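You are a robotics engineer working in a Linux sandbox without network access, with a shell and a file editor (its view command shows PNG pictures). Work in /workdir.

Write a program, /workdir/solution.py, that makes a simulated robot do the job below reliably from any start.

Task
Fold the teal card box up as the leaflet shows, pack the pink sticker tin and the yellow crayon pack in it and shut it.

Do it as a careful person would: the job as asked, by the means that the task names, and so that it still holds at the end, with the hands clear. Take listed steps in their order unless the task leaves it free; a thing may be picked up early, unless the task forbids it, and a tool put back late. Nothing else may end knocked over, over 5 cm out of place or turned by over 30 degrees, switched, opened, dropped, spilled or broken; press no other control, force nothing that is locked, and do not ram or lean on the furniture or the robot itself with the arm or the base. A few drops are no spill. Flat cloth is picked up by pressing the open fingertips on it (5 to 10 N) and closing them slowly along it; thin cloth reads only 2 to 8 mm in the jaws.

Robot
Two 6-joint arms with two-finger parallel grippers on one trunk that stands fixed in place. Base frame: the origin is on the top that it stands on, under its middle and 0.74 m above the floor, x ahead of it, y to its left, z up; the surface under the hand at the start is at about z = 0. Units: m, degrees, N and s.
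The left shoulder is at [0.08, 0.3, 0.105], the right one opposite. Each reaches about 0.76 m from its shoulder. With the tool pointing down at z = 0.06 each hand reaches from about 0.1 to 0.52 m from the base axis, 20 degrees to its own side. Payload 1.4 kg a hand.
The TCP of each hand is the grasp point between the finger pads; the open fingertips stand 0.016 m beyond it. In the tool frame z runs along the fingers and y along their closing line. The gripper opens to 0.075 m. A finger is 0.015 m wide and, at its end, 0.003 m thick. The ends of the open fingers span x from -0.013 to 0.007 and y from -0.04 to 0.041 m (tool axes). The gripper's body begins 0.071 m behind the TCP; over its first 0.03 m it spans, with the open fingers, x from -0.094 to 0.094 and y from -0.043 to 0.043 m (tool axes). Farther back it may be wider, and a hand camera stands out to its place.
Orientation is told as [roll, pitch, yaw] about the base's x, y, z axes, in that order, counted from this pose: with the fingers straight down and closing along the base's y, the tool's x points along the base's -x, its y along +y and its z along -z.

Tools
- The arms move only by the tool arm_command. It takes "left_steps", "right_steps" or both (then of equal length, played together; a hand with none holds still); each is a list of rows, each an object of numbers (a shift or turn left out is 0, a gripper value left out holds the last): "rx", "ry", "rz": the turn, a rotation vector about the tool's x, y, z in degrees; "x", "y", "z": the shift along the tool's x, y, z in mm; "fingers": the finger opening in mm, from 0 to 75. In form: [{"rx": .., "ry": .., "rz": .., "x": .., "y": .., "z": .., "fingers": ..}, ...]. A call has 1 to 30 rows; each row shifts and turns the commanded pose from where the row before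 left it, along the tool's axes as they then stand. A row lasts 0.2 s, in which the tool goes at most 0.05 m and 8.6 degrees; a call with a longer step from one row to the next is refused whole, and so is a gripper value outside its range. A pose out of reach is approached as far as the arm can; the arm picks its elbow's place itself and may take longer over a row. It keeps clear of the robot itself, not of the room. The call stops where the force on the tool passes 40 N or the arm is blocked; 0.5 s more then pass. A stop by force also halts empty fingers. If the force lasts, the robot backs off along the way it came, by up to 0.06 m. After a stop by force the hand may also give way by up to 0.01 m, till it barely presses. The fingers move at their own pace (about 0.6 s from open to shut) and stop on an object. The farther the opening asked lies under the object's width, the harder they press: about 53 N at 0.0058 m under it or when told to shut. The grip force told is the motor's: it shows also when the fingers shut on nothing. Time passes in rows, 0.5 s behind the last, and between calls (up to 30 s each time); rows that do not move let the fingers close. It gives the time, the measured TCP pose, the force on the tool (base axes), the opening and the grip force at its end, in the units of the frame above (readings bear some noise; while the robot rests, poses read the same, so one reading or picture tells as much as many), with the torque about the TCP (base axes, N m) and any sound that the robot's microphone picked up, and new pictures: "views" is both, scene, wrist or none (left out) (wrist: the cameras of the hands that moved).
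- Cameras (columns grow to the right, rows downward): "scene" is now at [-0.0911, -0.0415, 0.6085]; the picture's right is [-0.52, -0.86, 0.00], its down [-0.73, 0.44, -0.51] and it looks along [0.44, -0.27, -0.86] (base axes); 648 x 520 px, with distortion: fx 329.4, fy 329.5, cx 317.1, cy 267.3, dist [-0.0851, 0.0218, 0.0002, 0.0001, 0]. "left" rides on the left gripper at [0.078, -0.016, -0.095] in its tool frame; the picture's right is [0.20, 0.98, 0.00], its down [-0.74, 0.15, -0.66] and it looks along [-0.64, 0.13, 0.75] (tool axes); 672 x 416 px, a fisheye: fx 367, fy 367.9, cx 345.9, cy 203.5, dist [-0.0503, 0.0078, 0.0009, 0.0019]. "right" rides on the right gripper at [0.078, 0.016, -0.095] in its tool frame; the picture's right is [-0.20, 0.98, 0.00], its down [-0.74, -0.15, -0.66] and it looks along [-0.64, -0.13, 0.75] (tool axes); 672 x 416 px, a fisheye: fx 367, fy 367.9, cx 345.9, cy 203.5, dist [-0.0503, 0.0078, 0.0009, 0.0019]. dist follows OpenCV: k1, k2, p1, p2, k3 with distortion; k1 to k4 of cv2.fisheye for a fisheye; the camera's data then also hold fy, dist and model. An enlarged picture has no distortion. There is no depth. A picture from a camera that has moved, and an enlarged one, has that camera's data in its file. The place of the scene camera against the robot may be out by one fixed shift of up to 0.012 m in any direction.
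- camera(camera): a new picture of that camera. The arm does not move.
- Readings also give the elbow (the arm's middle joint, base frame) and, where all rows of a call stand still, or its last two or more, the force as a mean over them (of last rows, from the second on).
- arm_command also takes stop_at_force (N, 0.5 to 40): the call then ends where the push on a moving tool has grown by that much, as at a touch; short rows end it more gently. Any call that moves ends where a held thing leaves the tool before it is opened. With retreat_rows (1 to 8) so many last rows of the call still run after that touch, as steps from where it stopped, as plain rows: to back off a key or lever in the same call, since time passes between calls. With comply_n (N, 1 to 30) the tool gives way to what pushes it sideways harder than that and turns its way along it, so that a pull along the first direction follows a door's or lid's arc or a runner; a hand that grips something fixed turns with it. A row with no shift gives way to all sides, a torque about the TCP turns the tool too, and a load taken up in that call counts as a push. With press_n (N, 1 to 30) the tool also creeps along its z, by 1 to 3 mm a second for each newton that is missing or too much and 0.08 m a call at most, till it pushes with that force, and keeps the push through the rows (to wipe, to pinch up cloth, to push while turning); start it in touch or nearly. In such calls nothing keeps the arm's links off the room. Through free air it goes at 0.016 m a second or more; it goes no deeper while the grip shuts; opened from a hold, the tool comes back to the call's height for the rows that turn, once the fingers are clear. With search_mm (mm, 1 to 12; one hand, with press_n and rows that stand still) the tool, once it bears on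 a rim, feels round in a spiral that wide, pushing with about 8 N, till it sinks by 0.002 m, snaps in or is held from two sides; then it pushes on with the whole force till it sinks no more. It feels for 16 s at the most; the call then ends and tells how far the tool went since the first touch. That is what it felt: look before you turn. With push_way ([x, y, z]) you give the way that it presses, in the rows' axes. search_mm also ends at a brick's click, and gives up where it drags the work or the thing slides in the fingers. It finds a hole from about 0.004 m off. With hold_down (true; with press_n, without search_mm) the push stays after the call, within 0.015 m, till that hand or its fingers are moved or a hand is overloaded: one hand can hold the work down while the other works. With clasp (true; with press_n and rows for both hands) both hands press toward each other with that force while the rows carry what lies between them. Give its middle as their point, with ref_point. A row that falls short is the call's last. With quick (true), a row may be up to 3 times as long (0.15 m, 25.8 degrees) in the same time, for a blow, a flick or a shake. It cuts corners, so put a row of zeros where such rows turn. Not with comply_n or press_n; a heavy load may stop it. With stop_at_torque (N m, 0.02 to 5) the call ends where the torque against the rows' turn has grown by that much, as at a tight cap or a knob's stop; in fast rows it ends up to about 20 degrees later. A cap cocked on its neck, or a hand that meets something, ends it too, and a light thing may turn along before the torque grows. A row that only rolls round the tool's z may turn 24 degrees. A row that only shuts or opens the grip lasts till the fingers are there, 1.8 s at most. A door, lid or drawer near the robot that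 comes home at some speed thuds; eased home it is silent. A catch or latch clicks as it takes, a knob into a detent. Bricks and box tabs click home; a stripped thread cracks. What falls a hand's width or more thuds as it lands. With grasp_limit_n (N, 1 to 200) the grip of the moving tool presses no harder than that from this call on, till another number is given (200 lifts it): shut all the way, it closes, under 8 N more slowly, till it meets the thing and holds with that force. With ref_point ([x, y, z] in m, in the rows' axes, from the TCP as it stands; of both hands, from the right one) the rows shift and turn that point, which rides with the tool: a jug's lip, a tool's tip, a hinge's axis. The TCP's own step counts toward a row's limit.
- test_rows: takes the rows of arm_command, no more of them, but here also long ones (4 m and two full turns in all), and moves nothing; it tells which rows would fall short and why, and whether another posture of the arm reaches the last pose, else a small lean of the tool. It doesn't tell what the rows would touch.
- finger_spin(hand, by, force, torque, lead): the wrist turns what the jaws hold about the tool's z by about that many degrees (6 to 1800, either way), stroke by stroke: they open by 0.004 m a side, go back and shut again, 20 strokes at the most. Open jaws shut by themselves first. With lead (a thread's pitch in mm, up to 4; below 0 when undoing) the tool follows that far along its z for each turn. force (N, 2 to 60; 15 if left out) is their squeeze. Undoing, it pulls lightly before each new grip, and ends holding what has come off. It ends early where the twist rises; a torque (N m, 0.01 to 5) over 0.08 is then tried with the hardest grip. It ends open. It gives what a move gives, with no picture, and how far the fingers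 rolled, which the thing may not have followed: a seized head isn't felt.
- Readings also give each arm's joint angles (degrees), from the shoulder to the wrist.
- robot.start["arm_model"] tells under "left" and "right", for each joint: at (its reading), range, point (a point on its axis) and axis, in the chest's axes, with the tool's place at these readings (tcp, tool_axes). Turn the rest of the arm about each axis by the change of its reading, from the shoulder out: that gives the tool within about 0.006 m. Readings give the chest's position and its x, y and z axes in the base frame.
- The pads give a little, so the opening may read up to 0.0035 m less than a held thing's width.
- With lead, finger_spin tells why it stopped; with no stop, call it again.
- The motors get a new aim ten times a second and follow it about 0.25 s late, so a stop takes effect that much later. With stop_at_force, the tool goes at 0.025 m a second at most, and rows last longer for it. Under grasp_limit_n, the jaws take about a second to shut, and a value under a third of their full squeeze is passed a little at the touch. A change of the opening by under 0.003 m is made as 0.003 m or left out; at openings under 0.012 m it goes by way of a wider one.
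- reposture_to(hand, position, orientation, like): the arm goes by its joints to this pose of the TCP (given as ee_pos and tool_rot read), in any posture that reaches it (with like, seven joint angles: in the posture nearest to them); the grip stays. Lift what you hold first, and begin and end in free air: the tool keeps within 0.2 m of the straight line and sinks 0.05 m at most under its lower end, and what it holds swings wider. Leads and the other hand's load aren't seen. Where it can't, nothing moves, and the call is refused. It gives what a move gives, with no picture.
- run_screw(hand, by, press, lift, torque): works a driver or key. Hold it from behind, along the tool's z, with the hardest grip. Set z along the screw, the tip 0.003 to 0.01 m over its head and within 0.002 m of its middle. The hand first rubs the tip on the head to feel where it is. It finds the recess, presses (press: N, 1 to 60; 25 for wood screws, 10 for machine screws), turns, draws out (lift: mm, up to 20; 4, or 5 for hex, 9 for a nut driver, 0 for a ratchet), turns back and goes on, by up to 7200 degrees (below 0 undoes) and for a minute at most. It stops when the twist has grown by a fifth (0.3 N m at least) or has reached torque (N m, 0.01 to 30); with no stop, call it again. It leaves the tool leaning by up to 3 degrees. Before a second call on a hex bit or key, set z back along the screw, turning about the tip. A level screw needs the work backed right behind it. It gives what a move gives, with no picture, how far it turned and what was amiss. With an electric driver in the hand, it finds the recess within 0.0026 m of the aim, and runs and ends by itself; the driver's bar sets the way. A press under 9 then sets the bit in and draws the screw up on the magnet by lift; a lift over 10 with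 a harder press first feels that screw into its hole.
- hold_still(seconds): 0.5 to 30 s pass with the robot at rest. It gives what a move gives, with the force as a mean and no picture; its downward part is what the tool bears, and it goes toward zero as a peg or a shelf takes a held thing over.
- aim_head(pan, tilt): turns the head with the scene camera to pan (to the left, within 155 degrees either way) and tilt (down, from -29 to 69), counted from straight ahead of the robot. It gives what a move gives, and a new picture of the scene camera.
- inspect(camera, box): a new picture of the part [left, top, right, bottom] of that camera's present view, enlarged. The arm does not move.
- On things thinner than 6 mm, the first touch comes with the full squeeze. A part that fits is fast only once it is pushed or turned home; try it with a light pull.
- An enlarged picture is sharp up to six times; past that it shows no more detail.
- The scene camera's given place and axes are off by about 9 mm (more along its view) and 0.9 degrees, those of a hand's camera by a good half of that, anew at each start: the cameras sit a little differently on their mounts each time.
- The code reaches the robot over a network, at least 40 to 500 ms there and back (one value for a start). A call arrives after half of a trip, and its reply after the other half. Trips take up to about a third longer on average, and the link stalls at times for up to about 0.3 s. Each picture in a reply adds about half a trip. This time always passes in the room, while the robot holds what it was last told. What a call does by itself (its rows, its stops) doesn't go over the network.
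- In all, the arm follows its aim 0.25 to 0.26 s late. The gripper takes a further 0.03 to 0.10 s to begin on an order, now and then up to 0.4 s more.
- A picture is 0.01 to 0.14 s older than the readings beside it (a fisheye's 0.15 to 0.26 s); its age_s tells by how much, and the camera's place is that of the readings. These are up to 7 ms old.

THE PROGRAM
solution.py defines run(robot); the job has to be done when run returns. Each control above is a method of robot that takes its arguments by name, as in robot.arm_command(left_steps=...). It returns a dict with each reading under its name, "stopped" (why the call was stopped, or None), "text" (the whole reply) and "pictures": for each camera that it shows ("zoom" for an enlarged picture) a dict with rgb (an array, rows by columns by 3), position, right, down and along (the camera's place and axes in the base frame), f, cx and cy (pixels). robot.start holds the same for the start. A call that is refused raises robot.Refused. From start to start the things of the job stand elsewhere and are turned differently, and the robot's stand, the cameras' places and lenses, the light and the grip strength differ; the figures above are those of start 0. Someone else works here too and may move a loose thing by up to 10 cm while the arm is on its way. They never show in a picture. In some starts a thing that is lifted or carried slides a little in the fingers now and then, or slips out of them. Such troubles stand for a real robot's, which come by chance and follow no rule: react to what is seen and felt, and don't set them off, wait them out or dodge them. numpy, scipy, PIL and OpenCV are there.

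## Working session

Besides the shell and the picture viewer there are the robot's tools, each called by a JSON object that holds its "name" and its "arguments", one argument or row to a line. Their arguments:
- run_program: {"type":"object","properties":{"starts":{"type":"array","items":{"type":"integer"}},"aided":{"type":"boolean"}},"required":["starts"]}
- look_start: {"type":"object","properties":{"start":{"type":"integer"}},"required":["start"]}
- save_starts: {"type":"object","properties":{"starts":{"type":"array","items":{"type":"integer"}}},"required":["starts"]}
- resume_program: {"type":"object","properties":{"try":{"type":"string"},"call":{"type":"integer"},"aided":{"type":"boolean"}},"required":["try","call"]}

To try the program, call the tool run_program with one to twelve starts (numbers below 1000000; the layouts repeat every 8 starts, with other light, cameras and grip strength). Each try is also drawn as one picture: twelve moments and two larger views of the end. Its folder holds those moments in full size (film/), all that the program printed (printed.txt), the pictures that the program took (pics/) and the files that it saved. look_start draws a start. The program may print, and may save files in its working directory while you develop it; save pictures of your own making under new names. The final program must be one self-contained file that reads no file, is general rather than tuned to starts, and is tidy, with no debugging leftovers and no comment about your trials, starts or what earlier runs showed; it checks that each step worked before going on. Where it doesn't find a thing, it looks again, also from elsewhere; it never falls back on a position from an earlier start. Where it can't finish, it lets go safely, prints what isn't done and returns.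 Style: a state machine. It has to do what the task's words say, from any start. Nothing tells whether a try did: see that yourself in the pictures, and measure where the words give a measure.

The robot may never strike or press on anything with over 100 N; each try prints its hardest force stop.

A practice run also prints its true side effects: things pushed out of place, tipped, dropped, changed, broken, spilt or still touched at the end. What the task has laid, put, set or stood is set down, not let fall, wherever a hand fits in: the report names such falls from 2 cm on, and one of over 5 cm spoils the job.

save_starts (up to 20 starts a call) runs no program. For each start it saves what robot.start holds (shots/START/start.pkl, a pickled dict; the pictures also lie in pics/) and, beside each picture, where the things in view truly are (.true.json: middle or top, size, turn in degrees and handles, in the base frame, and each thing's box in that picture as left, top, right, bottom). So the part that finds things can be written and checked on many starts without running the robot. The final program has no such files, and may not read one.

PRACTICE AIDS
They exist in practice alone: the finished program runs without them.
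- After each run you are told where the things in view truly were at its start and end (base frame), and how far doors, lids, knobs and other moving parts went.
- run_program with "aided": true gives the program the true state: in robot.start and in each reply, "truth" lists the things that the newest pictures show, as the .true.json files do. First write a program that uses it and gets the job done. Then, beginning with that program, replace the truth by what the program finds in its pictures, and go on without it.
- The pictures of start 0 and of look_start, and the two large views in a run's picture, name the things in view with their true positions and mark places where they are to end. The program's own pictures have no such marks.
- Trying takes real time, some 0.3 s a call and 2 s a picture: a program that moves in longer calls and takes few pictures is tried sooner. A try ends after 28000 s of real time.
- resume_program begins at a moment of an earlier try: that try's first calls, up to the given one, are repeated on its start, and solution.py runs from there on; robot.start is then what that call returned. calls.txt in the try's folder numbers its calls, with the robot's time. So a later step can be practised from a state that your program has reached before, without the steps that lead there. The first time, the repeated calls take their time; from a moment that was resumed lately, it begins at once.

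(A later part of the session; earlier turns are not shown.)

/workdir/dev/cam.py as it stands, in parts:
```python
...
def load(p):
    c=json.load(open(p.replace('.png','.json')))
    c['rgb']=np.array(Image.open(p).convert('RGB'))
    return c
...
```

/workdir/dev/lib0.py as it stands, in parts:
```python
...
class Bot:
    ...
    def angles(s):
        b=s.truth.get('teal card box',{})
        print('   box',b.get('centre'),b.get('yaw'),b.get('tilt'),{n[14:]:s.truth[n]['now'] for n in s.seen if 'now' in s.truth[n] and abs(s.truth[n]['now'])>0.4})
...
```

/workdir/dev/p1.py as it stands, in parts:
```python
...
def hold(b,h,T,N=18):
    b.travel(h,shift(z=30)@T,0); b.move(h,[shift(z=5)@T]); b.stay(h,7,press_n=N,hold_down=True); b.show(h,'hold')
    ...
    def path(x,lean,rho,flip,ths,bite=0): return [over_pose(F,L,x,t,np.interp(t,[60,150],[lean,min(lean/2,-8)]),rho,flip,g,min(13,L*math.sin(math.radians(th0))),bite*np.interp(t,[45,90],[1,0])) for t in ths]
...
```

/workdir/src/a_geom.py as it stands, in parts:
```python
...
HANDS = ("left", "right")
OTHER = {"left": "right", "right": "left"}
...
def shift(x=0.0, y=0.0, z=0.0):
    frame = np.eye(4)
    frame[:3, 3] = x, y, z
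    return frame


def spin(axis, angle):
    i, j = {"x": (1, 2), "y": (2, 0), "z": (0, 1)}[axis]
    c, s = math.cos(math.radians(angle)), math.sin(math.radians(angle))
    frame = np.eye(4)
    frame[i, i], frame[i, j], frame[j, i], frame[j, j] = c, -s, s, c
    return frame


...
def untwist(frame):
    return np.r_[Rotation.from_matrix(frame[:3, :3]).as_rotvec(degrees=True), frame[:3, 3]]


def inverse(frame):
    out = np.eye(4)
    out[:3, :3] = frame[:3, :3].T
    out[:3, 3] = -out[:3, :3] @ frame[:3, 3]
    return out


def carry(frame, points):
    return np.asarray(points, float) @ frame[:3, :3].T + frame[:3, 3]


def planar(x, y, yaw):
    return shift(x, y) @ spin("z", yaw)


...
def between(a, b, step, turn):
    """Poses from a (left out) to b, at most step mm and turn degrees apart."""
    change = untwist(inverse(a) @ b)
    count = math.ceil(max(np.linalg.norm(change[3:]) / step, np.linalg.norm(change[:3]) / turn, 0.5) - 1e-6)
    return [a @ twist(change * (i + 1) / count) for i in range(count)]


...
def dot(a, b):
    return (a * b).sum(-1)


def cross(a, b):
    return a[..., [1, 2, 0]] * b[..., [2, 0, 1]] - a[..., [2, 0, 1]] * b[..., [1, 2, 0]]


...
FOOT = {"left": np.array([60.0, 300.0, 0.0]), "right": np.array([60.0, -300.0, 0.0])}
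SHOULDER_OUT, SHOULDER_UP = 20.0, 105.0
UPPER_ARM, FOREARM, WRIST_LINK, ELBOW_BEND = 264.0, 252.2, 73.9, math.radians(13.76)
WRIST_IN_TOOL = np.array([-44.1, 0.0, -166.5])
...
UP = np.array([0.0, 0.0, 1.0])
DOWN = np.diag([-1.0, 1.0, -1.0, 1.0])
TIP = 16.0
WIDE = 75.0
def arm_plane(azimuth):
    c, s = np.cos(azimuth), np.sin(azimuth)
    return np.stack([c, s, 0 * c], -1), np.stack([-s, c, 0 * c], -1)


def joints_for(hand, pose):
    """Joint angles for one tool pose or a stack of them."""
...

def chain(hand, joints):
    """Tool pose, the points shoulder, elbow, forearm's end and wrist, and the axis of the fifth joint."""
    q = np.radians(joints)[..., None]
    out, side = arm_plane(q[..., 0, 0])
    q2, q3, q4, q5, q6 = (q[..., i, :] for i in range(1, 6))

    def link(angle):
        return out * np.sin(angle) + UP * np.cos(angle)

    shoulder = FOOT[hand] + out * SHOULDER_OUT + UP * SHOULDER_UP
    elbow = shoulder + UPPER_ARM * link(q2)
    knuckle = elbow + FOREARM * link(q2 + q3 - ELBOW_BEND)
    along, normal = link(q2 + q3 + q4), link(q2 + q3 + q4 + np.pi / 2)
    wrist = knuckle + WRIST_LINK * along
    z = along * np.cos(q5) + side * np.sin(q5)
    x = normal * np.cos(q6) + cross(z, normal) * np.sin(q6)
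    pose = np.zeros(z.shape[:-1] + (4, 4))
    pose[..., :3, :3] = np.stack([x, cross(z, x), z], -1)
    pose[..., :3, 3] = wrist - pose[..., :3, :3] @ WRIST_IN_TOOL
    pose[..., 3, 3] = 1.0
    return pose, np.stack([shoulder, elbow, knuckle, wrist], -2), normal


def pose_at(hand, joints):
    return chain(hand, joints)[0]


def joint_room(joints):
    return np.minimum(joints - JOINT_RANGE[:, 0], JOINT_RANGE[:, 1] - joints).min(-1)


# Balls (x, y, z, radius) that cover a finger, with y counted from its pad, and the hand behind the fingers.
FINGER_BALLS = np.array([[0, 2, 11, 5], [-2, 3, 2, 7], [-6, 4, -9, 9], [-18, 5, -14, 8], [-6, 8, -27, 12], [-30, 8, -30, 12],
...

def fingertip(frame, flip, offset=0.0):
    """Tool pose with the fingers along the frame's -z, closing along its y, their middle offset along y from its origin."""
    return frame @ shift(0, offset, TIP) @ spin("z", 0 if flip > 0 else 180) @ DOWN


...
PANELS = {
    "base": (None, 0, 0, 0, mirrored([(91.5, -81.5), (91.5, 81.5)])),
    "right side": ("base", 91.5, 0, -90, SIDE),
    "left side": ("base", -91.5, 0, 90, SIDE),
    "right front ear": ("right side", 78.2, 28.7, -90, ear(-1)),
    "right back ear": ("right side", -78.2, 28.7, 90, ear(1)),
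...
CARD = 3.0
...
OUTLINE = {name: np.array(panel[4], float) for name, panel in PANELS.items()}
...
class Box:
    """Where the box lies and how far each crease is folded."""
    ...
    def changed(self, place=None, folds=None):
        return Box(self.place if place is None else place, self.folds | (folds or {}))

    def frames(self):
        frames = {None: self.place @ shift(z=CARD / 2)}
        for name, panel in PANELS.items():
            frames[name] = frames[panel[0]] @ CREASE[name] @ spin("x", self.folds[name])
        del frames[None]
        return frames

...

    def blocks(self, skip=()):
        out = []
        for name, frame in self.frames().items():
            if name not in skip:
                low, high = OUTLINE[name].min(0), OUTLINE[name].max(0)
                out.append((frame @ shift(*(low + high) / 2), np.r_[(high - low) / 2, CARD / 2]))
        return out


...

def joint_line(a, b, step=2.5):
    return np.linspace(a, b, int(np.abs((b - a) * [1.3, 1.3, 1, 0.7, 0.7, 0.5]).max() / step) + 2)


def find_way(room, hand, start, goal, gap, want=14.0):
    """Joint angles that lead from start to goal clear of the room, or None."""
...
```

```bash
cd /workdir && python3 - <<'E'
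s=open('src/a_geom.py').read()
i=s.index("def chain(hand"); j=s.index("def pose_at(")
s=s[:i]+'''def chain(hand, joints):
    """Tool pose, and for upper arm, forearm and wrist link the root, the direction and the inward normal."""
    q = np.radians(joints)[..., None]
    out, side = arm_plane(q[..., 0, 0])
    q2, q3, q4, q5, q6 = (q[..., i, :] for i in range(1, 6))
    root, links = FOOT[hand] + out * SHOULDER_OUT + UP * SHOULDER_UP, []
    for length, angle in (UPPER_ARM, q2), (FOREARM, q2 + q3 - ELBOW_BEND), (WRIST_LINK, q2 + q3 + q4):
        along, normal = out * np.sin(angle) + UP * np.cos(angle), out * np.cos(angle) - UP * np.sin(angle)
        links.append(np.stack([root, along, normal], -2))
        root = root + length * along
    z = along * np.cos(q5) + side * np.sin(q5)
    x = normal * np.cos(q6) + cross(z, normal) * np.sin(q6)
    pose = np.zeros(z.shape[:-1] + (4, 4))
    pose[..., :3, :3] = np.stack([x, cross(z, x), z], -1)
    pose[..., :3, 3] = root - pose[..., :3, :3] @ WRIST_IN_TOOL
    pose[..., 3, 3] = 1.0
    return pose, links


'''+s[j:]
i=s.index("# Balls (x, y, z"); j=s.index("def fingertip(")
s=s[:i]+'''# Balls that cover the robot, the radius last: x, y from the pad, z for a finger; x, y, z for the left hand; along and inward for a link.
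FINGER_BALLS = np.array([[0, 2, 11, 5], [-2, 3, 2, 7], [-6, 4, -9, 9], [-18, 5, -14, 8], [-6, 8, -27, 12], [-30, 8, -30, 12],
                         [-8, 13, -48, 15], [-35, 13, -50, 15], [-60, 13, -54, 13]], float)
HAND_BALLS = np.array([[x, y, -78, 17] for x in (-80, -44, -8) for y in (-30, 0, 30)]
                      + [[-44, 0, -105, 32], [-44, 0, -135, 32], [15, -5, -95, 12], [48, -10, -100, 12], [85, -17, -104, 22]], float)
LINK_BALLS = [np.array([[0, 0, 42], [55, 0, 42], [110, 0, 38], [165, 0, 38], [215, 0, 40], [264, 0, 48]], float),
              np.array([[40, -45, 40], [95, -40, 36], [150, -30, 34], [200, -18, 34], [252, 0, 38]], float),
              np.array([[37, -25, 36], [74, 0, 36], [74, -45, 34]], float)]
FINGER_COUNT = 2 * len(FINGER_BALLS)
HAND_COUNT = FINGER_COUNT + len(HAND_BALLS)
BALL_RADII = np.concatenate([FINGER_BALLS[:, 3], FINGER_BALLS[:, 3], HAND_BALLS[:, 3], *(link[:, 2] for link in LINK_BALLS)])


def balls(hand, joints, gap):
    """Centres of the balls that cover an arm, for a stack of joint angles."""
    pose, links = chain(hand, joints)
    finger = FINGER_BALLS[:, :3] + [0, gap / 2, 0]
    local = np.vstack([finger, finger * [1, -1, 1], HAND_BALLS[:, :3] * [1, 1 if hand == "left" else -1, 1]])
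    return np.concatenate([local @ pose[:, :3, :3].transpose(0, 2, 1) + pose[:, None, :3, 3]]
                          + [link[:, :1] + cover[:, :2] @ link[:, 1:] for link, cover in zip(links, LINK_BALLS)], 1)


'''+s[j:]
i=s.index("    def blocks(self, skip"); j=s.index("def joint_line(")
s=s[:i]+'''    def corners(self):
        return {name: carry(frame, np.c_[OUTLINE[name], np.zeros(len(OUTLINE[name]))]) for name, frame in self.frames().items()}

    def blocks(self, skip=()):
        """The panels that stand up from the table, as (frame, half sizes)."""
        out, corners = [], self.corners()
        for name, frame in self.frames().items():
            if name not in skip and corners[name][:, 2].max() > 6:
                low, high = OUTLINE[name].min(0), OUTLINE[name].max(0)
                out.append((frame @ shift(*(low + high) / 2), np.r_[(high - low) / 2, CARD / 2]))
        return out


# ---------------------------------------------------------------- keeping clear

MAST_ROOM, MAST_LEAN = 42.0, 0.1
FOOT_PLATE = np.array([48.0, 112.0, 48.0])
IS_LINK = np.arange(len(BALL_RADII)) >= HAND_COUNT
ARM_ROOM = BALL_RADII[:, None] + BALL_RADII + np.where(IS_LINK[:, None] | IS_LINK, 16.0, 6.0)


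def arms_apart(mine, theirs):
    """Least distance between each of a stack of arm postures and one posture of the other arm."""
    square = dot(mine, mine)[..., None] + dot(theirs, theirs) - 2 * mine @ theirs.T
    return (np.sqrt(np.maximum(square, 0)) - ARM_ROOM).min((1, 2))


class Room:
    """What an arm keeps clear of: blocks (frame, half sizes), the table, the robot's body and the other arm."""

    def __init__(self, blocks, other=None):
        self.frames = np.array([inverse(frame)[:3] for frame, _ in blocks]).reshape(-1, 3, 4)
        self.halves = np.array([half for _, half in blocks]).reshape(-1, 3)
        self.other = other

    def distance(self, points):
        if not len(self.frames):
            return np.full(points.shape[:-1], np.inf)
        local = (points @ self.frames[:, :, :3].reshape(-1, 3).T).reshape(*points.shape[:-1], -1, 3) + self.frames[:, :, 3]
        outside = np.abs(local) - self.halves
        return (np.linalg.norm(np.maximum(outside, 0), axis=-1) + np.minimum(outside.max(-1), 0)).min(-1)

    def clearance(self, hand, joints, gap, touching=False):
        """Least distance for each row of joint angles; with touching, the fingers may meet the table."""
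        joints = np.atleast_2d(joints)
        centres = balls(hand, joints, gap)
        x, y, z = centres.transpose(2, 0, 1)
        height = z + np.where(np.arange(len(BALL_RADII)) < FINGER_COUNT, 100.0 * touching, 0.0)
        distance = np.minimum(np.minimum(height, np.hypot(x + MAST_LEAN * z, y) - MAST_ROOM), self.distance(centres))
        grip = centres[:, :HAND_COUNT]
        own = np.linalg.norm(grip[:, :, None] - centres[:, None, HAND_COUNT:HAND_COUNT + 5], axis=-1).min(-1) - 66
        foot = np.linalg.norm(np.maximum(np.abs(grip - FOOT[hand]) - FOOT_PLATE, 0), axis=-1)
        distance[:, :HAND_COUNT] = np.minimum(distance[:, :HAND_COUNT], np.minimum(own, foot))
        least = np.minimum((distance - BALL_RADII).min(1), 4 * joint_room(joints))
        return least if self.other is None else np.minimum(least, arms_apart(centres, self.other))


'''+s[j:]
open('src/a_geom.py','w').write(s)
E
cat > dev/t4.py <<'E'
import sys,re,pickle; sys.path.insert(0,'/workdir/src')
from a_geom import *
np.set_printoptions(precision=0,suppress=True,linewidth=170)
D=pickle.load(open('runs/022_start6/probe.pkl','rb'))+[({'right':q},t) for q,t in pickle.load(open('runs/018_start6/probe.pkl','rb'))]
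A=[];B=[];R=Room([])
for Q,t in D:
    ks=[int(k) for k in re.findall(r'\(row (\d+):',t)]
    if not ks or min(ks)==1: continue
    k=min(ks)-1
    if len(Q)==1:
        (h,q),=Q.items(); A.append(R.clearance(h,q[k],50,True)[0])
    elif 'other' in t: B.append(arms_apart(balls('left',Q['left'][k][None],50),balls('right',Q['right'][k][None],50)[0])[0])
for x in A,B: print(np.percentile(x,[5,25,50,75,90,95,99,100]))
E
python3 dev/t4.py
cat > src/b_rig.py <<'E'


# ---------------------------------------------------------------- driving the arms

class Hitch(Exception):
    """A step did not go as planned."""


ROW_KEYS = ("rx", "ry", "rz", "x", "y", "z")
PARKED = {"left": np.array([30.0, -30, 100, 75, 0, 0]), "right": np.array([-30.0, -30, 100, 75, 0, 0])}


class Arm:
    """One arm. Poses are true ones: the offsets found for its joints stand between them and the readings."""

    def __init__(self, rig, hand):
        self.rig, self.hand = rig, hand
        self.offsets = np.zeros(6)
        self.command = self.reading()
        self.command_known = False

    def reading(self):
        reply = self.rig.reply
        pose = shift(*np.array(reply[self.hand + "_ee_pos"]) * 1000)
        pose[:3, :3] = Rotation.from_euler("xyz", reply[self.hand + "_tool_rot"], degrees=True).as_matrix() @ DOWN[:3, :3]
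        return pose

    def joints(self):
        return joints_for(self.hand, self.reading()) + self.offsets

    def pose(self):
        return pose_at(self.hand, self.joints())

    def aim(self):
        return pose_at(self.hand, joints_for(self.hand, self.command) + self.offsets)

    def gap(self):
        return self.rig.reply[self.hand + "_finger_gap"] * 1000

    def balls(self):
        return balls(self.hand, self.joints()[None], self.gap())[0]

    def play(self, poses, gaps=None, push=-UP, **options):
        """Go through the poses, a row for each."""
        gaps = [gaps] * len(poses) if np.ndim(gaps) == 0 else gaps
        rows, last = [], self.command
        for pose, gap in zip(pose_at(self.hand, joints_for(self.hand, np.array(poses)) - self.offsets), gaps):
            for step in between(last, pose, 48, 8.4):
                row = dict(zip(ROW_KEYS, map(float, untwist(inverse(last) @ step))))
                rows.append((row if gap is None else row | {"fingers": float(np.clip(gap, 0, WIDE))}, step))
                last = step
        for first in range(0, len(rows), 30):
            batch = rows[first:first + 30]
            if "press_n" in options:
                options["push_way"] = [float(v) for v in push @ self.command[:3, :3]]
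            reply = self.rig.ask("arm_command", **{self.hand + "_steps": [row for row, _ in batch]}, **options)
            self.command = batch[-1][1].copy()
            trouble = reply["stopped"] or next((value for key, value in reply.items() if "out of reach" in key), None)
            if trouble:
                self.command, self.command_known = self.reading(), False
                raise Hitch(f"{self.hand} arm: {trouble}")
            if "press_n" in options:
                self.command[:3, 3] += push * ((self.reading() - self.command)[:3, 3] @ push)
                self.command_known = False

    def move(self, poses, gap=None, step=20.0, turn=5.0, **options):
        """Go through the poses along straight lines."""
        starts = [self.aim(), *poses]
        self.play([pose for a, b in zip(starts, poses) for pose in between(a, b, step, turn)], gap, **options)

    def stay(self, rows, gap=None, **options):
        self.play([self.aim()] * rows, gap, **options)

    def rise(self, height, gap=None, step=12.0):
        self.move([shift(z=height) @ self.aim()], gap, step)

    def resync(self):
        """Pressing moves the commanded pose by an untold amount; in free air, set it anew."""
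        if not self.command_known:
            self.command, self.command_known = self.reading(), True
            turn = Rotation.from_matrix(self.command[:3, :3] @ DOWN[:3, :3]).as_euler("xyz", degrees=True)
            try:
                self.rig.ask("reposture_to", hand=self.hand, position=[float(v) for v in self.command[:3, 3] / 1000],
                             orientation=[float(v) for v in turn], like=self.rig.reply[self.hand + "_joint angles"])
            except Hitch:
                self.command_known = False

    def travel(self, goal, blocks, gap=None, **options):
        """Go to a pose or to joint angles by a way that is clear."""
        self.resync()
        goal = joints_for(self.hand, goal) if goal.ndim == 2 else goal
        start = joints_for(self.hand, self.aim())
        if np.abs(goal - start).max() < 1.5 and gap is None:
            return
        room = Room(blocks, self.rig.arms[OTHER[self.hand]].balls())
        way = find_way(room, self.hand, start, goal, max(self.gap(), gap or 0))
        if way is None:
            raise Hitch(f"no clear way for the {self.hand} arm")
        self.play(pose_at(self.hand, np.vstack([joint_line(a, b, 5.0)[1:] for a, b in zip(way, way[1:])])), gap, **options)


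class Rig:
    """The robot, its newest readings and its two arms."""

    def __init__(self, robot):
        self.robot, self.reply = robot, robot.start
        self.arms = {hand: Arm(self, hand) for hand in HANDS}

    def ask(self, control, **arguments):
        try:
            reply = getattr(self.robot, control)(**arguments)
        except self.robot.Refused as refusal:
            raise Hitch(f"{control} refused: {refusal}") from refusal
        if "left_ee_pos" in reply:
            self.reply = reply
        return reply
E
cat > src/d_plan.py <<'E'


# ---------------------------------------------------------------- choosing how to do a stroke

GOOD_ENOUGH, WORKABLE = 8.0, -12.0


def worth(clearance):
    return np.interp(clearance, [-100, 0, 6, 20], [-500, -40, 8, 20])


class Stroke:
    """The ways in which a hand could work on the box, and those in which the other could hold it down, in the box's frame.

    ways: (cost, key poses, settings); holds: (cost, pose); touched: panels that the working hand may meet;
    folds: the creases' angles at the stroke's far end.
    """

    def __init__(self, box, ways, gap, touched, holds=(), folds=None):
        self.box, self.gap, self.touched, self.folds = box, gap, touched, folds
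        ways, holds = sorted(ways, key=lambda way: way[0]), sorted(holds, key=lambda hold: hold[0])
        self.costs, self.poses = np.array([way[0] for way in ways]), np.array([way[1] for way in ways])
        self.settings = [way[2] for way in ways]
        self.hold_costs, self.holds = np.array([hold[0] for hold in holds]), np.array([[hold[1]] for hold in holds])

    @staticmethod
    def ranked(room, hand, poses, costs, gap, most):
        """(score, clearance, index, joint angles) of the reachable ones among the pose lists, the best first."""
        joints = joints_for(hand, poses)
        chosen = np.flatnonzero(joint_room(joints).min(1) > 1.0)[:most]
        if not len(chosen):
            return []
        clear = room.clearance(hand, joints[chosen].reshape(-1, 6), gap, True).reshape(len(chosen), -1).min(1)
        scores = worth(clear) - costs[chosen]
        return [(scores[i], clear[i], chosen[i], joints[chosen[i]]) for i in np.argsort(-scores)]

    def best(self, place, things, least=-np.inf):
        """(score, working hand, settings, holding pose) with the box at that place; the hand is None if none beats least."""
        box, best = self.box.changed(place), (least, None, None, None)
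        room = Room(things + box.blocks(self.touched))
        for hand in HANDS:
            ways = [way for way in self.ranked(room, hand, place @ self.poses, self.costs, self.gap, 90) if way[0] > best[0]]
            if ways and not len(self.holds):
                best = (ways[0][0], hand, self.settings[ways[0][2]], None)
            elif ways:
                hold_room = Room(things + box.blocks() + box.changed(folds=self.folds).blocks())
                holds = self.ranked(hold_room, OTHER[hand], place @ self.holds, self.hold_costs, 0.0, 200)[:100]
                if not holds:
                    continue
                hold_clear, hold_index = np.array([hold[1] for hold in holds]), [hold[2] for hold in holds]
                holding = balls(OTHER[hand], np.array([hold[3][0] for hold in holds]), 0.0)
                for score, clear, index, joints in ways[:16]:
                    if score <= best[0]:
                        break
                    apart = np.min([arms_apart(holding, posture) for posture in balls(hand, joints, self.gap)], 0)
                    scores = worth(np.minimum(np.minimum(apart, hold_clear), clear)) - self.costs[index] - self.hold_costs[hold_index]
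                    if scores.max() > best[0]:
                        best = (scores.max(), hand, self.settings[index], place @ self.holds[hold_index[scores.argmax()], 0])
        return best


def holds_at(spots):
    """Ways to press shut fingertips on the spots (x, y, cost) of the flat card."""
    return [(cost + tilt_cost, fingertip(shift(x, y, CARD) @ spin("z", yaw) @ spin("y", -tilt), 1))
            for x, y, cost in spots for yaw in range(0, 360, 30) for tilt, tilt_cost in ((14, 0), (0, 1.5), (27, 2.5))]
E
cat > dev/truth.py <<'E'

np.set_printoptions(precision=1,suppress=True,linewidth=170)
import pickle, time, traceback
OFF={'left':np.array([1.52,0.82,0.05,2.93,0.81,1.5]),'right':np.array([0.27,0.7,-0.1,0.26,-1.92,-1.97])}
TXT=open('out.txt','w')
def P(*a): print(*a,file=TXT,flush=True)
TRUTH={}
def note(r):
    for t in r.get('truth') or []: TRUTH[t['name']]=t
    for k,v in r.items():
        if 'sound' in k or 'hear' in k or 'micro' in k: P('SOUND',k,v)
_ask=Rig.ask
def ask(s,c,**k):
    r=_ask(s,c,**k); note(r); return r
Rig.ask=ask
def true_box():
    t=TRUTH['teal card box']; x,y=np.array(t['centre'][:2])*1000; yaw=t['yaw']
    return Box(planar(x,y,yaw),{n:TRUTH['teal card box '+n]['now'] for n in PANELS if 'teal card box '+n in TRUTH})
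def true_things():
    t=TRUTH.get('card box leaflet',dict(centre=[0.515,-0.027,0.133],yaw=-98)); L=planar(t['centre'][0]*1000,t['centre'][1]*1000,t['yaw'])
    out=[(L@shift(0,-96,0)@spin('x',-22)@shift(0,60,143),np.array([210,60,143.]))]
    for n in('pink sticker tin','yellow crayon pack'):
        if n in TRUTH:
            t=TRUTH[n]; out.append((shift(*np.array(t['centre'])*1000)@spin('z',t['yaw']),np.array(t['size'])*500))
    return out
def show(arm,tag='',frame=None):
    if 'teal card box' not in TRUTH: return
    h=arm.hand; r=arm.rig.reply; b=TRUTH['teal card box']; F=inverse(true_box().place if frame is None else frame); N=arm.pose(); A=arm.aim()
    P(tag,h[0],'tip',carry(F@N,[0,0,TIP]),'lag',F[:3,:3]@(carry(N,[0,0,TIP])-carry(A,[0,0,TIP])),'F',F[:3,:3]@r[h+'_ft_force'],'gap %.1f'%arm.gap(),'box',*[int(1000*c) for c in b['centre'][:2]],'%.0f'%b['yaw'],b['tilt'],
        ' '.join('%s=%.0f'%(''.join(w[0] for w in n[14:].split()),t['now']) for n,t in TRUTH.items() if 'now' in t and abs(t['now'])>1.5))
def zoom(rig,pt,w=70):
    c=rig.ask('camera',camera='scene')['pictures']['scene']; d=np.array(pt)/1000-c['position']
    a,e=(d@c['right'])/(d@c['along']),(d@c['down'])/(d@c['along']); k=c['dist']; r2=a*a+e*e; q=1+k[0]*r2+k[1]*r2*r2
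    u=np.clip(c['cx']+c['f']*a*q,w,648-w); v=np.clip(c['cy']+c['f']*e*q,w*.8,520-w*.8)
    rig.ask('inspect',camera='scene',box=[int(u-w),int(v-w*.8),int(u+w),int(v+w*.8)])
class Eyes:
    def __init__(s,rig):
        s.rig=rig; note(rig.robot.start)
        for h in HANDS: rig.arms[h].offsets=OFF[h]
    def box(s,guess=None): s.rig.ask('camera',camera='scene'); return true_box()
    def things(s): return true_things()
E
```

```text
[-40. -31. -25. -18.  -9.  -6.   5.  10.]
[-30. -17.  -5.   3.  11.  14.  19.  21.]
```

```bash
cd /workdir; ls; ls dev src runs; wc -l src/* dev/*.py; cat dev/mk.sh dev/o.sh
```

```text
__pycache__
dev
pics
runs
shots
solution.py
src
start0
dev:
cam.py
e1.py
e10.py
e11.py
e2.py
e3.py
e4.py
e5.py
e6.py
e7.py
e8.py
e9.py
kin.py
kin2.py
lib0.py
lib1.py
lib2.py
mk.sh
mont.py
o.sh
p1.py
p2.py
t1.py
t2.py
t3.py
t4.py
truth.py
vis0.py

runs:
002_start0
003_start6
004_start6
005_start6
006_start6
007_start6
008_start6
009_start6
010_start6
011_start6
012_start6
013_start6
014_start6
015_start6
016_start6
017_start6
018_start6
019_start6
020_start6
021_start6
022_start6

src:
a_geom.py
b_rig.py
d_plan.py
  328 src/a_geom.py
  116 src/b_rig.py
   65 src/d_plan.py
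   29 dev/cam.py
   22 dev/e1.py
    6 dev/e10.py
   36 dev/e11.py
   25 dev/e2.py
   23 dev/e3.py
   20 dev/e4.py
   15 dev/e5.py
   24 dev/e6.py
   25 dev/e7.py
    4 dev/e8.py
   17 dev/e9.py
   37 dev/kin.py
   30 dev/kin2.py
   76 dev/lib0.py
   72 dev/lib1.py
   89 dev/lib2.py
   15 dev/mont.py
   70 dev/p1.py
   40 dev/p2.py
    8 dev/t1.py
   20 dev/t2.py
   74 dev/t3.py
   13 dev/t4.py
   41 dev/truth.py
   47 dev/vis0.py
 1387 total
#!/bin/bash
cd /workdir; cat "$@" > solution.py; python3 -m py_compile solution.py
#!/bin/bash
cd /workdir; d=$(ls -d runs/* | tail -1); echo $d; cat $d/out.txt; tail -15 $d/printed.txt
```

```bash
cd /workdir; cat src/a_geom.py
```

```text
import itertools
import math

import cv2
import numpy as np
from scipy.spatial.transform import Rotation

HANDS = ("left", "right")
OTHER = {"left": "right", "right": "left"}


# ---------------------------------------------------------------- frames (4 x 4, mm, degrees)

def shift(x=0.0, y=0.0, z=0.0):
    frame = np.eye(4)
    frame[:3, 3] = x, y, z
    return frame


def spin(axis, angle):
    i, j = {"x": (1, 2), "y": (2, 0), "z": (0, 1)}[axis]
    c, s = math.cos(math.radians(angle)), math.sin(math.radians(angle))
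    frame = np.eye(4)
    frame[i, i], frame[i, j], frame[j, i], frame[j, j] = c, -s, s, c
    return frame


def twist(vector):
    """Frame from a rotation vector and a shift."""
    frame = shift(*vector[3:6])
    frame[:3, :3] = cv2.Rodrigues(np.radians(vector[:3]))[0]
    return frame


def untwist(frame):
    return np.r_[Rotation.from_matrix(frame[:3, :3]).as_rotvec(degrees=True), frame[:3, 3]]


def inverse(frame):
    out = np.eye(4)
    out[:3, :3] = frame[:3, :3].T
    out[:3, 3] = -out[:3, :3] @ frame[:3, 3]
    return out


def carry(frame, points):
    return np.asarray(points, float) @ frame[:3, :3].T + frame[:3, 3]


def planar(x, y, yaw):
    return shift(x, y) @ spin("z", yaw)


def unplanar(frame):
    return np.array([frame[0, 3], frame[1, 3], math.degrees(math.atan2(frame[1, 0], frame[0, 0]))])


def between(a, b, step, turn):
    """Poses from a (left out) to b, at most step mm and turn degrees apart."""
    change = untwist(inverse(a) @ b)
    count = math.ceil(max(np.linalg.norm(change[3:]) / step, np.linalg.norm(change[:3]) / turn, 0.5) - 1e-6)
    return [a @ twist(change * (i + 1) / count) for i in range(count)]


def unit(vector):
    return vector / (np.linalg.norm(vector, axis=-1, keepdims=True) + 1e-12)


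def dot(a, b):
    return (a * b).sum(-1)


def cross(a, b):
    return a[..., [1, 2, 0]] * b[..., [2, 0, 1]] - a[..., [2, 0, 1]] * b[..., [1, 2, 0]]


# ---------------------------------------------------------------- the arms

FOOT = {"left": np.array([60.0, 300.0, 0.0]), "right": np.array([60.0, -300.0, 0.0])}
SHOULDER_OUT, SHOULDER_UP = 20.0, 105.0
UPPER_ARM, FOREARM, WRIST_LINK, ELBOW_BEND = 264.0, 252.2, 73.9, math.radians(13.76)
WRIST_IN_TOOL = np.array([-44.1, 0.0, -166.5])
JOINT_RANGE = np.array([[-148, 148], [-88, 118], [29, 175], [-88, 88], [-88, 88], [-118, 118]], float)
UP = np.array([0.0, 0.0, 1.0])
DOWN = np.diag([-1.0, 1.0, -1.0, 1.0])
TIP = 16.0
WIDE = 75.0


def arm_plane(azimuth):
    c, s = np.cos(azimuth), np.sin(azimuth)
    return np.stack([c, s, 0 * c], -1), np.stack([-s, c, 0 * c], -1)


def joints_for(hand, pose):
    """Joint angles for one tool pose or a stack of them."""
    x, z = pose[..., :3, 0], pose[..., :3, 2]
    wrist = pose[..., :3, 3] + pose[..., :3, :3] @ WRIST_IN_TOOL - FOOT[hand]
    azimuth = np.arctan2(wrist[..., 1], wrist[..., 0])
    out, side = arm_plane(azimuth)
    pitch = np.arctan2(dot(z, out), z[..., 2]) % (2 * np.pi)
    normal = out * np.cos(pitch)[..., None] - UP * np.sin(pitch)[..., None]
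    reach = dot(wrist, out) - SHOULDER_OUT - WRIST_LINK * np.sin(pitch)
    height = wrist[..., 2] - SHOULDER_UP - WRIST_LINK * np.cos(pitch)
    elbow = np.arccos(np.clip((reach ** 2 + height ** 2 - UPPER_ARM ** 2 - FOREARM ** 2) / (2 * UPPER_ARM * FOREARM), -1, 1))
    shoulder = np.arctan2(reach, height) - np.arctan2(FOREARM * np.sin(elbow), UPPER_ARM + FOREARM * np.cos(elbow))
    return np.degrees(np.stack([azimuth, shoulder, elbow + ELBOW_BEND, pitch - shoulder - elbow - ELBOW_BEND,
                                np.arcsin(np.clip(dot(z, side), -1, 1)),
                                np.arctan2(dot(x, cross(z, normal)), dot(x, normal))], -1))


def chain(hand, joints):
    """Tool pose, and for upper arm, forearm and wrist link the root, the direction and the inward normal."""
    q = np.radians(joints)[..., None]
    out, side = arm_plane(q[..., 0, 0])
    q2, q3, q4, q5, q6 = (q[..., i, :] for i in range(1, 6))
    root, links = FOOT[hand] + out * SHOULDER_OUT + UP * SHOULDER_UP, []
    for length, angle in (UPPER_ARM, q2), (FOREARM, q2 + q3 - ELBOW_BEND), (WRIST_LINK, q2 + q3 + q4):
        along, normal = out * np.sin(angle) + UP * np.cos(angle), out * np.cos(angle) - UP * np.sin(angle)
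        links.append(np.stack([root, along, normal], -2))
        root = root + length * along
    z = along * np.cos(q5) + side * np.sin(q5)
    x = normal * np.cos(q6) + cross(z, normal) * np.sin(q6)
    pose = np.zeros(z.shape[:-1] + (4, 4))
    pose[..., :3, :3] = np.stack([x, cross(z, x), z], -1)
    pose[..., :3, 3] = root - pose[..., :3, :3] @ WRIST_IN_TOOL
    pose[..., 3, 3] = 1.0
    return pose, links


def pose_at(hand, joints):
    return chain(hand, joints)[0]


def joint_room(joints):
    return np.minimum(joints - JOINT_RANGE[:, 0], JOINT_RANGE[:, 1] - joints).min(-1)


# Balls that cover the robot, the radius last: x, y from the pad, z for a finger; x, y, z for the left hand; along and inward for a link.
FINGER_BALLS = np.array([[0, 2, 11, 5], [-2, 3, 2, 7], [-6, 4, -9, 9], [-18, 5, -14, 8], [-6, 8, -27, 12], [-30, 8, -30, 12],
                         [-8, 13, -48, 15], [-35, 13, -50, 15], [-60, 13, -54, 13]], float)
HAND_BALLS = np.array([[x, y, -78, 17] for x in (-80, -44, -8) for y in (-30, 0, 30)]
                      + [[-44, 0, -105, 32], [-44, 0, -135, 32], [15, -5, -95, 12], [48, -10, -100, 12], [85, -17, -104, 22]], float)
LINK_BALLS = [np.array([[0, 0, 42], [55, 0, 42], [110, 0, 38], [165, 0, 38], [215, 0, 40], [264, 0, 48]], float),
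              np.array([[40, -45, 40], [95, -40, 36], [150, -30, 34], [200, -18, 34], [252, 0, 38]], float),
              np.array([[37, -25, 36], [74, 0, 36], [74, -45, 34]], float)]
FINGER_COUNT = 2 * len(FINGER_BALLS)
HAND_COUNT = FINGER_COUNT + len(HAND_BALLS)
BALL_RADII = np.concatenate([FINGER_BALLS[:, 3], FINGER_BALLS[:, 3], HAND_BALLS[:, 3], *(link[:, 2] for link in LINK_BALLS)])


def balls(hand, joints, gap):
    """Centres of the balls that cover an arm, for a stack of joint angles."""
    pose, links = chain(hand, joints)
    finger = FINGER_BALLS[:, :3] + [0, gap / 2, 0]
    local = np.vstack([finger, finger * [1, -1, 1], HAND_BALLS[:, :3] * [1, 1 if hand == "left" else -1, 1]])
    return np.concatenate([local @ pose[:, :3, :3].transpose(0, 2, 1) + pose[:, None, :3, 3]]
                          + [link[:, :1] + cover[:, :2] @ link[:, 1:] for link, cover in zip(links, LINK_BALLS)], 1)


def fingertip(frame, flip, offset=0.0):
    """Tool pose with the fingers along the frame's -z, closing along its y, their middle offset along y from its origin."""
    return frame @ shift(0, offset, TIP) @ spin("z", 0 if flip > 0 else 180) @ DOWN


# ---------------------------------------------------------------- the box

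# Each panel has a frame on its crease: x along the crease, y out over the panel, z off its inner face.
# name: (parent, crease middle x, y, direction, outline)
def mirrored(half):
    return half + [(-x, y) for x, y in half[::-1]]


def ear(way):
    return [(way * x, y) for x, y in [(-26.2, 0), (-26.2, 60.8), (16.2, 60.8), (26.1, 40.6), (26.1, 0)]]


def wing(way):
    return [(way * x, y) for x, y in [(-70.2, 0), (-68, 9.2), (-61.2, 19.2), (-49.9, 28.9), (-34.2, 38.9), (-14.9, 48.8),
                                      (50.8, 48.8), (70.3, 0)]]


SIDE = mirrored([(79.5, 0), (79.5, 56.7)])
PANELS = {
    "base": (None, 0, 0, 0, mirrored([(91.5, -81.5), (91.5, 81.5)])),
    "right side": ("base", 91.5, 0, -90, SIDE),
    "left side": ("base", -91.5, 0, 90, SIDE),
    "right front ear": ("right side", 78.2, 28.7, -90, ear(-1)),
    "right back ear": ("right side", -78.2, 28.7, 90, ear(1)),
    "left front ear": ("left side", -78.2, 28.7, 90, ear(1)),
    "left back ear": ("left side", 78.2, 28.7, -90, ear(-1)),
    "front wall": ("base", 0, -81.4, 180, mirrored([(92, 0), (92, 58)])),
    "wall top": ("front wall", 0, 58, 0, mirrored([(87.7, 0), (87.7, 6.8)])),
    "inner wall": ("wall top", 0, 6.8, 0, mirrored([(87.5, 0), (85, 57.8), (67.2, 57.8), (65.6, 60.8), (34.2, 60.8), (32.2, 57.8)])),
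    "back wall": ("base", 0, 81.6, 0, mirrored([(90.5, 0), (90.5, 58.2)])),
    "lid": ("back wall", 0, 58.2, 0, mirrored([(87, 0), (87, 153.2)])),
    "right lid wing": ("lid", 87, 77, -90, wing(-1)),
    "left lid wing": ("lid", -87, 77, 90, wing(1)),
    "lid flap": ("lid", 0, 153.2, 0, mirrored([(81.5, 0), (70, 50.7)])),
}
CARD = 3.0
CREASE = {name: shift(x, y) @ spin("z", way) for name, (_, x, y, way, _) in PANELS.items()}
OUTLINE = {name: np.array(panel[4], float) for name, panel in PANELS.items()}
DEPTH = {name: outline[:, 1].max() for name, outline in OUTLINE.items()}


class Box:
    """Where the box lies and how far each crease is folded."""

    def __init__(self, place, folds=None):
        self.place = place
        self.folds = dict.fromkeys(PANELS, 0.0) | (folds or {})

    def changed(self, place=None, folds=None):
        return Box(self.place if place is None else place, self.folds | (folds or {}))

    def frames(self):
        frames = {None: self.place @ shift(z=CARD / 2)}
        for name, panel in PANELS.items():
            frames[name] = frames[panel[0]] @ CREASE[name] @ spin("x", self.folds[name])
        del frames[None]
        return frames

    def crease(self, name):
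        """The panel's frame as it would be with its own crease flat."""
        return self.frames()[name] @ spin("x", -self.folds[name])

    def corners(self):
        return {name: carry(frame, np.c_[OUTLINE[name], np.zeros(len(OUTLINE[name]))]) for name, frame in self.frames().items()}

    def blocks(self, skip=()):
        """The panels that stand up from the table, as (frame, half sizes)."""
        out, corners = [], self.corners()
        for name, frame in self.frames().items():
            if name not in skip and corners[name][:, 2].max() > 6:
                low, high = OUTLINE[name].min(0), OUTLINE[name].max(0)
                out.append((frame @ shift(*(low + high) / 2), np.r_[(high - low) / 2, CARD / 2]))
        return out


# ---------------------------------------------------------------- keeping clear

MAST_ROOM, MAST_LEAN = 42.0, 0.1
FOOT_PLATE = np.array([48.0, 112.0, 48.0])
IS_LINK = np.arange(len(BALL_RADII)) >= HAND_COUNT
ARM_ROOM = BALL_RADII[:, None] + BALL_RADII + np.where(IS_LINK[:, None] | IS_LINK, 16.0, 6.0)


def arms_apart(mine, theirs):
    """Least distance between each of a stack of arm postures and one posture of the other arm."""
    square = dot(mine, mine)[..., None] + dot(theirs, theirs) - 2 * mine @ theirs.T
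    return (np.sqrt(np.maximum(square, 0)) - ARM_ROOM).min((1, 2))


class Room:
    """What an arm keeps clear of: blocks (frame, half sizes), the table, the robot's body and the other arm."""

    def __init__(self, blocks, other=None):
        self.frames = np.array([inverse(frame)[:3] for frame, _ in blocks]).reshape(-1, 3, 4)
        self.halves = np.array([half for _, half in blocks]).reshape(-1, 3)
        self.other = other

    def distance(self, points):
        if not len(self.frames):
            return np.full(points.shape[:-1], np.inf)
        local = (points @ self.frames[:, :, :3].reshape(-1, 3).T).reshape(*points.shape[:-1], -1, 3) + self.frames[:, :, 3]
        outside = np.abs(local) - self.halves
        return (np.linalg.norm(np.maximum(outside, 0), axis=-1) + np.minimum(outside.max(-1), 0)).min(-1)

    def clearance(self, hand, joints, gap, touching=False):
        """Least distance for each row of joint angles; with touching, the fingers may meet the table."""
        joints = np.atleast_2d(joints)
        centres = balls(hand, joints, gap)
        x, y, z = centres.transpose(2, 0, 1)
        height = z + np.where(np.arange(len(BALL_RADII)) < FINGER_COUNT, 100.0 * touching, 0.0)
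        distance = np.minimum(np.minimum(height, np.hypot(x + MAST_LEAN * z, y) - MAST_ROOM), self.distance(centres))
        grip = centres[:, :HAND_COUNT]
        own = np.linalg.norm(grip[:, :, None] - centres[:, None, HAND_COUNT:HAND_COUNT + 5], axis=-1).min(-1) - 66
        foot = np.linalg.norm(np.maximum(np.abs(grip - FOOT[hand]) - FOOT_PLATE, 0), axis=-1)
        distance[:, :HAND_COUNT] = np.minimum(distance[:, :HAND_COUNT], np.minimum(own, foot))
        least = np.minimum((distance - BALL_RADII).min(1), 4 * joint_room(joints))
        return least if self.other is None else np.minimum(least, arms_apart(centres, self.other))


def joint_line(a, b, step=2.5):
    return np.linspace(a, b, int(np.abs((b - a) * [1.3, 1.3, 1, 0.7, 0.7, 0.5]).max() / step) + 2)


def find_way(room, hand, start, goal, gap, want=14.0):
    """Joint angles that lead from start to goal clear of the room, or None."""
    ends = np.array([start, goal])
    at_ends = np.minimum(room.clearance(hand, ends, gap) - 1.5, want)

    def free(a, b):
        line = joint_line(a, b)
        away = np.abs(line[:, None] - ends).max(-1)
        return (room.clearance(hand, line, gap) >= np.minimum(want, (at_ends + 0.8 * np.maximum(away - 2, 0)).min(1))).all()

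    def shortened(way):
        out, i = [way[0]], 0
        while i < len(way) - 1:
            i = next((j for j in range(len(way) - 1, i + 1, -1) if free(way[i], way[j])), i + 1)
            out.append(way[i])
        return out

    if free(start, goal):
        return [start, goal]
    for rise in (40, 80, 140):
        lifted = np.clip(joints_for(hand, shift(z=rise) @ pose_at(hand, ends)), JOINT_RANGE[:, 0] + 4, JOINT_RANGE[:, 1] - 4)
        way = [start, *lifted, goal]
        if all(free(a, b) for a, b in zip(way, way[1:])):
            return shortened(way)
    chance = np.random.default_rng(0)
    trees = [[[start]], [[goal]]]
    low = np.maximum(ends.min(0) - [35, 45, 45, 60, 50, 40], JOINT_RANGE[:, 0] + 4)
    high = np.minimum(ends.max(0) + [35, 15, 30, 30, 50, 40], JOINT_RANGE[:, 1] - 4)
    for turn in range(1500):
        mine, theirs = trees[turn % 2], trees[1 - turn % 2]
        target = chance.uniform(low, high)
        branch = min(mine, key=lambda way: np.linalg.norm(way[-1] - target))
        target = branch[-1] + unit(target - branch[-1]) * chance.uniform(8, 45)
        if free(branch[-1], target):
            mine.append(branch + [target])
            nearest = min(theirs, key=lambda way: np.linalg.norm(way[-1] - target))
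            if free(target, nearest[-1]):
                way = mine[-1] + nearest[::-1]
                return shortened(way if turn % 2 == 0 else way[::-1])
    return None
```

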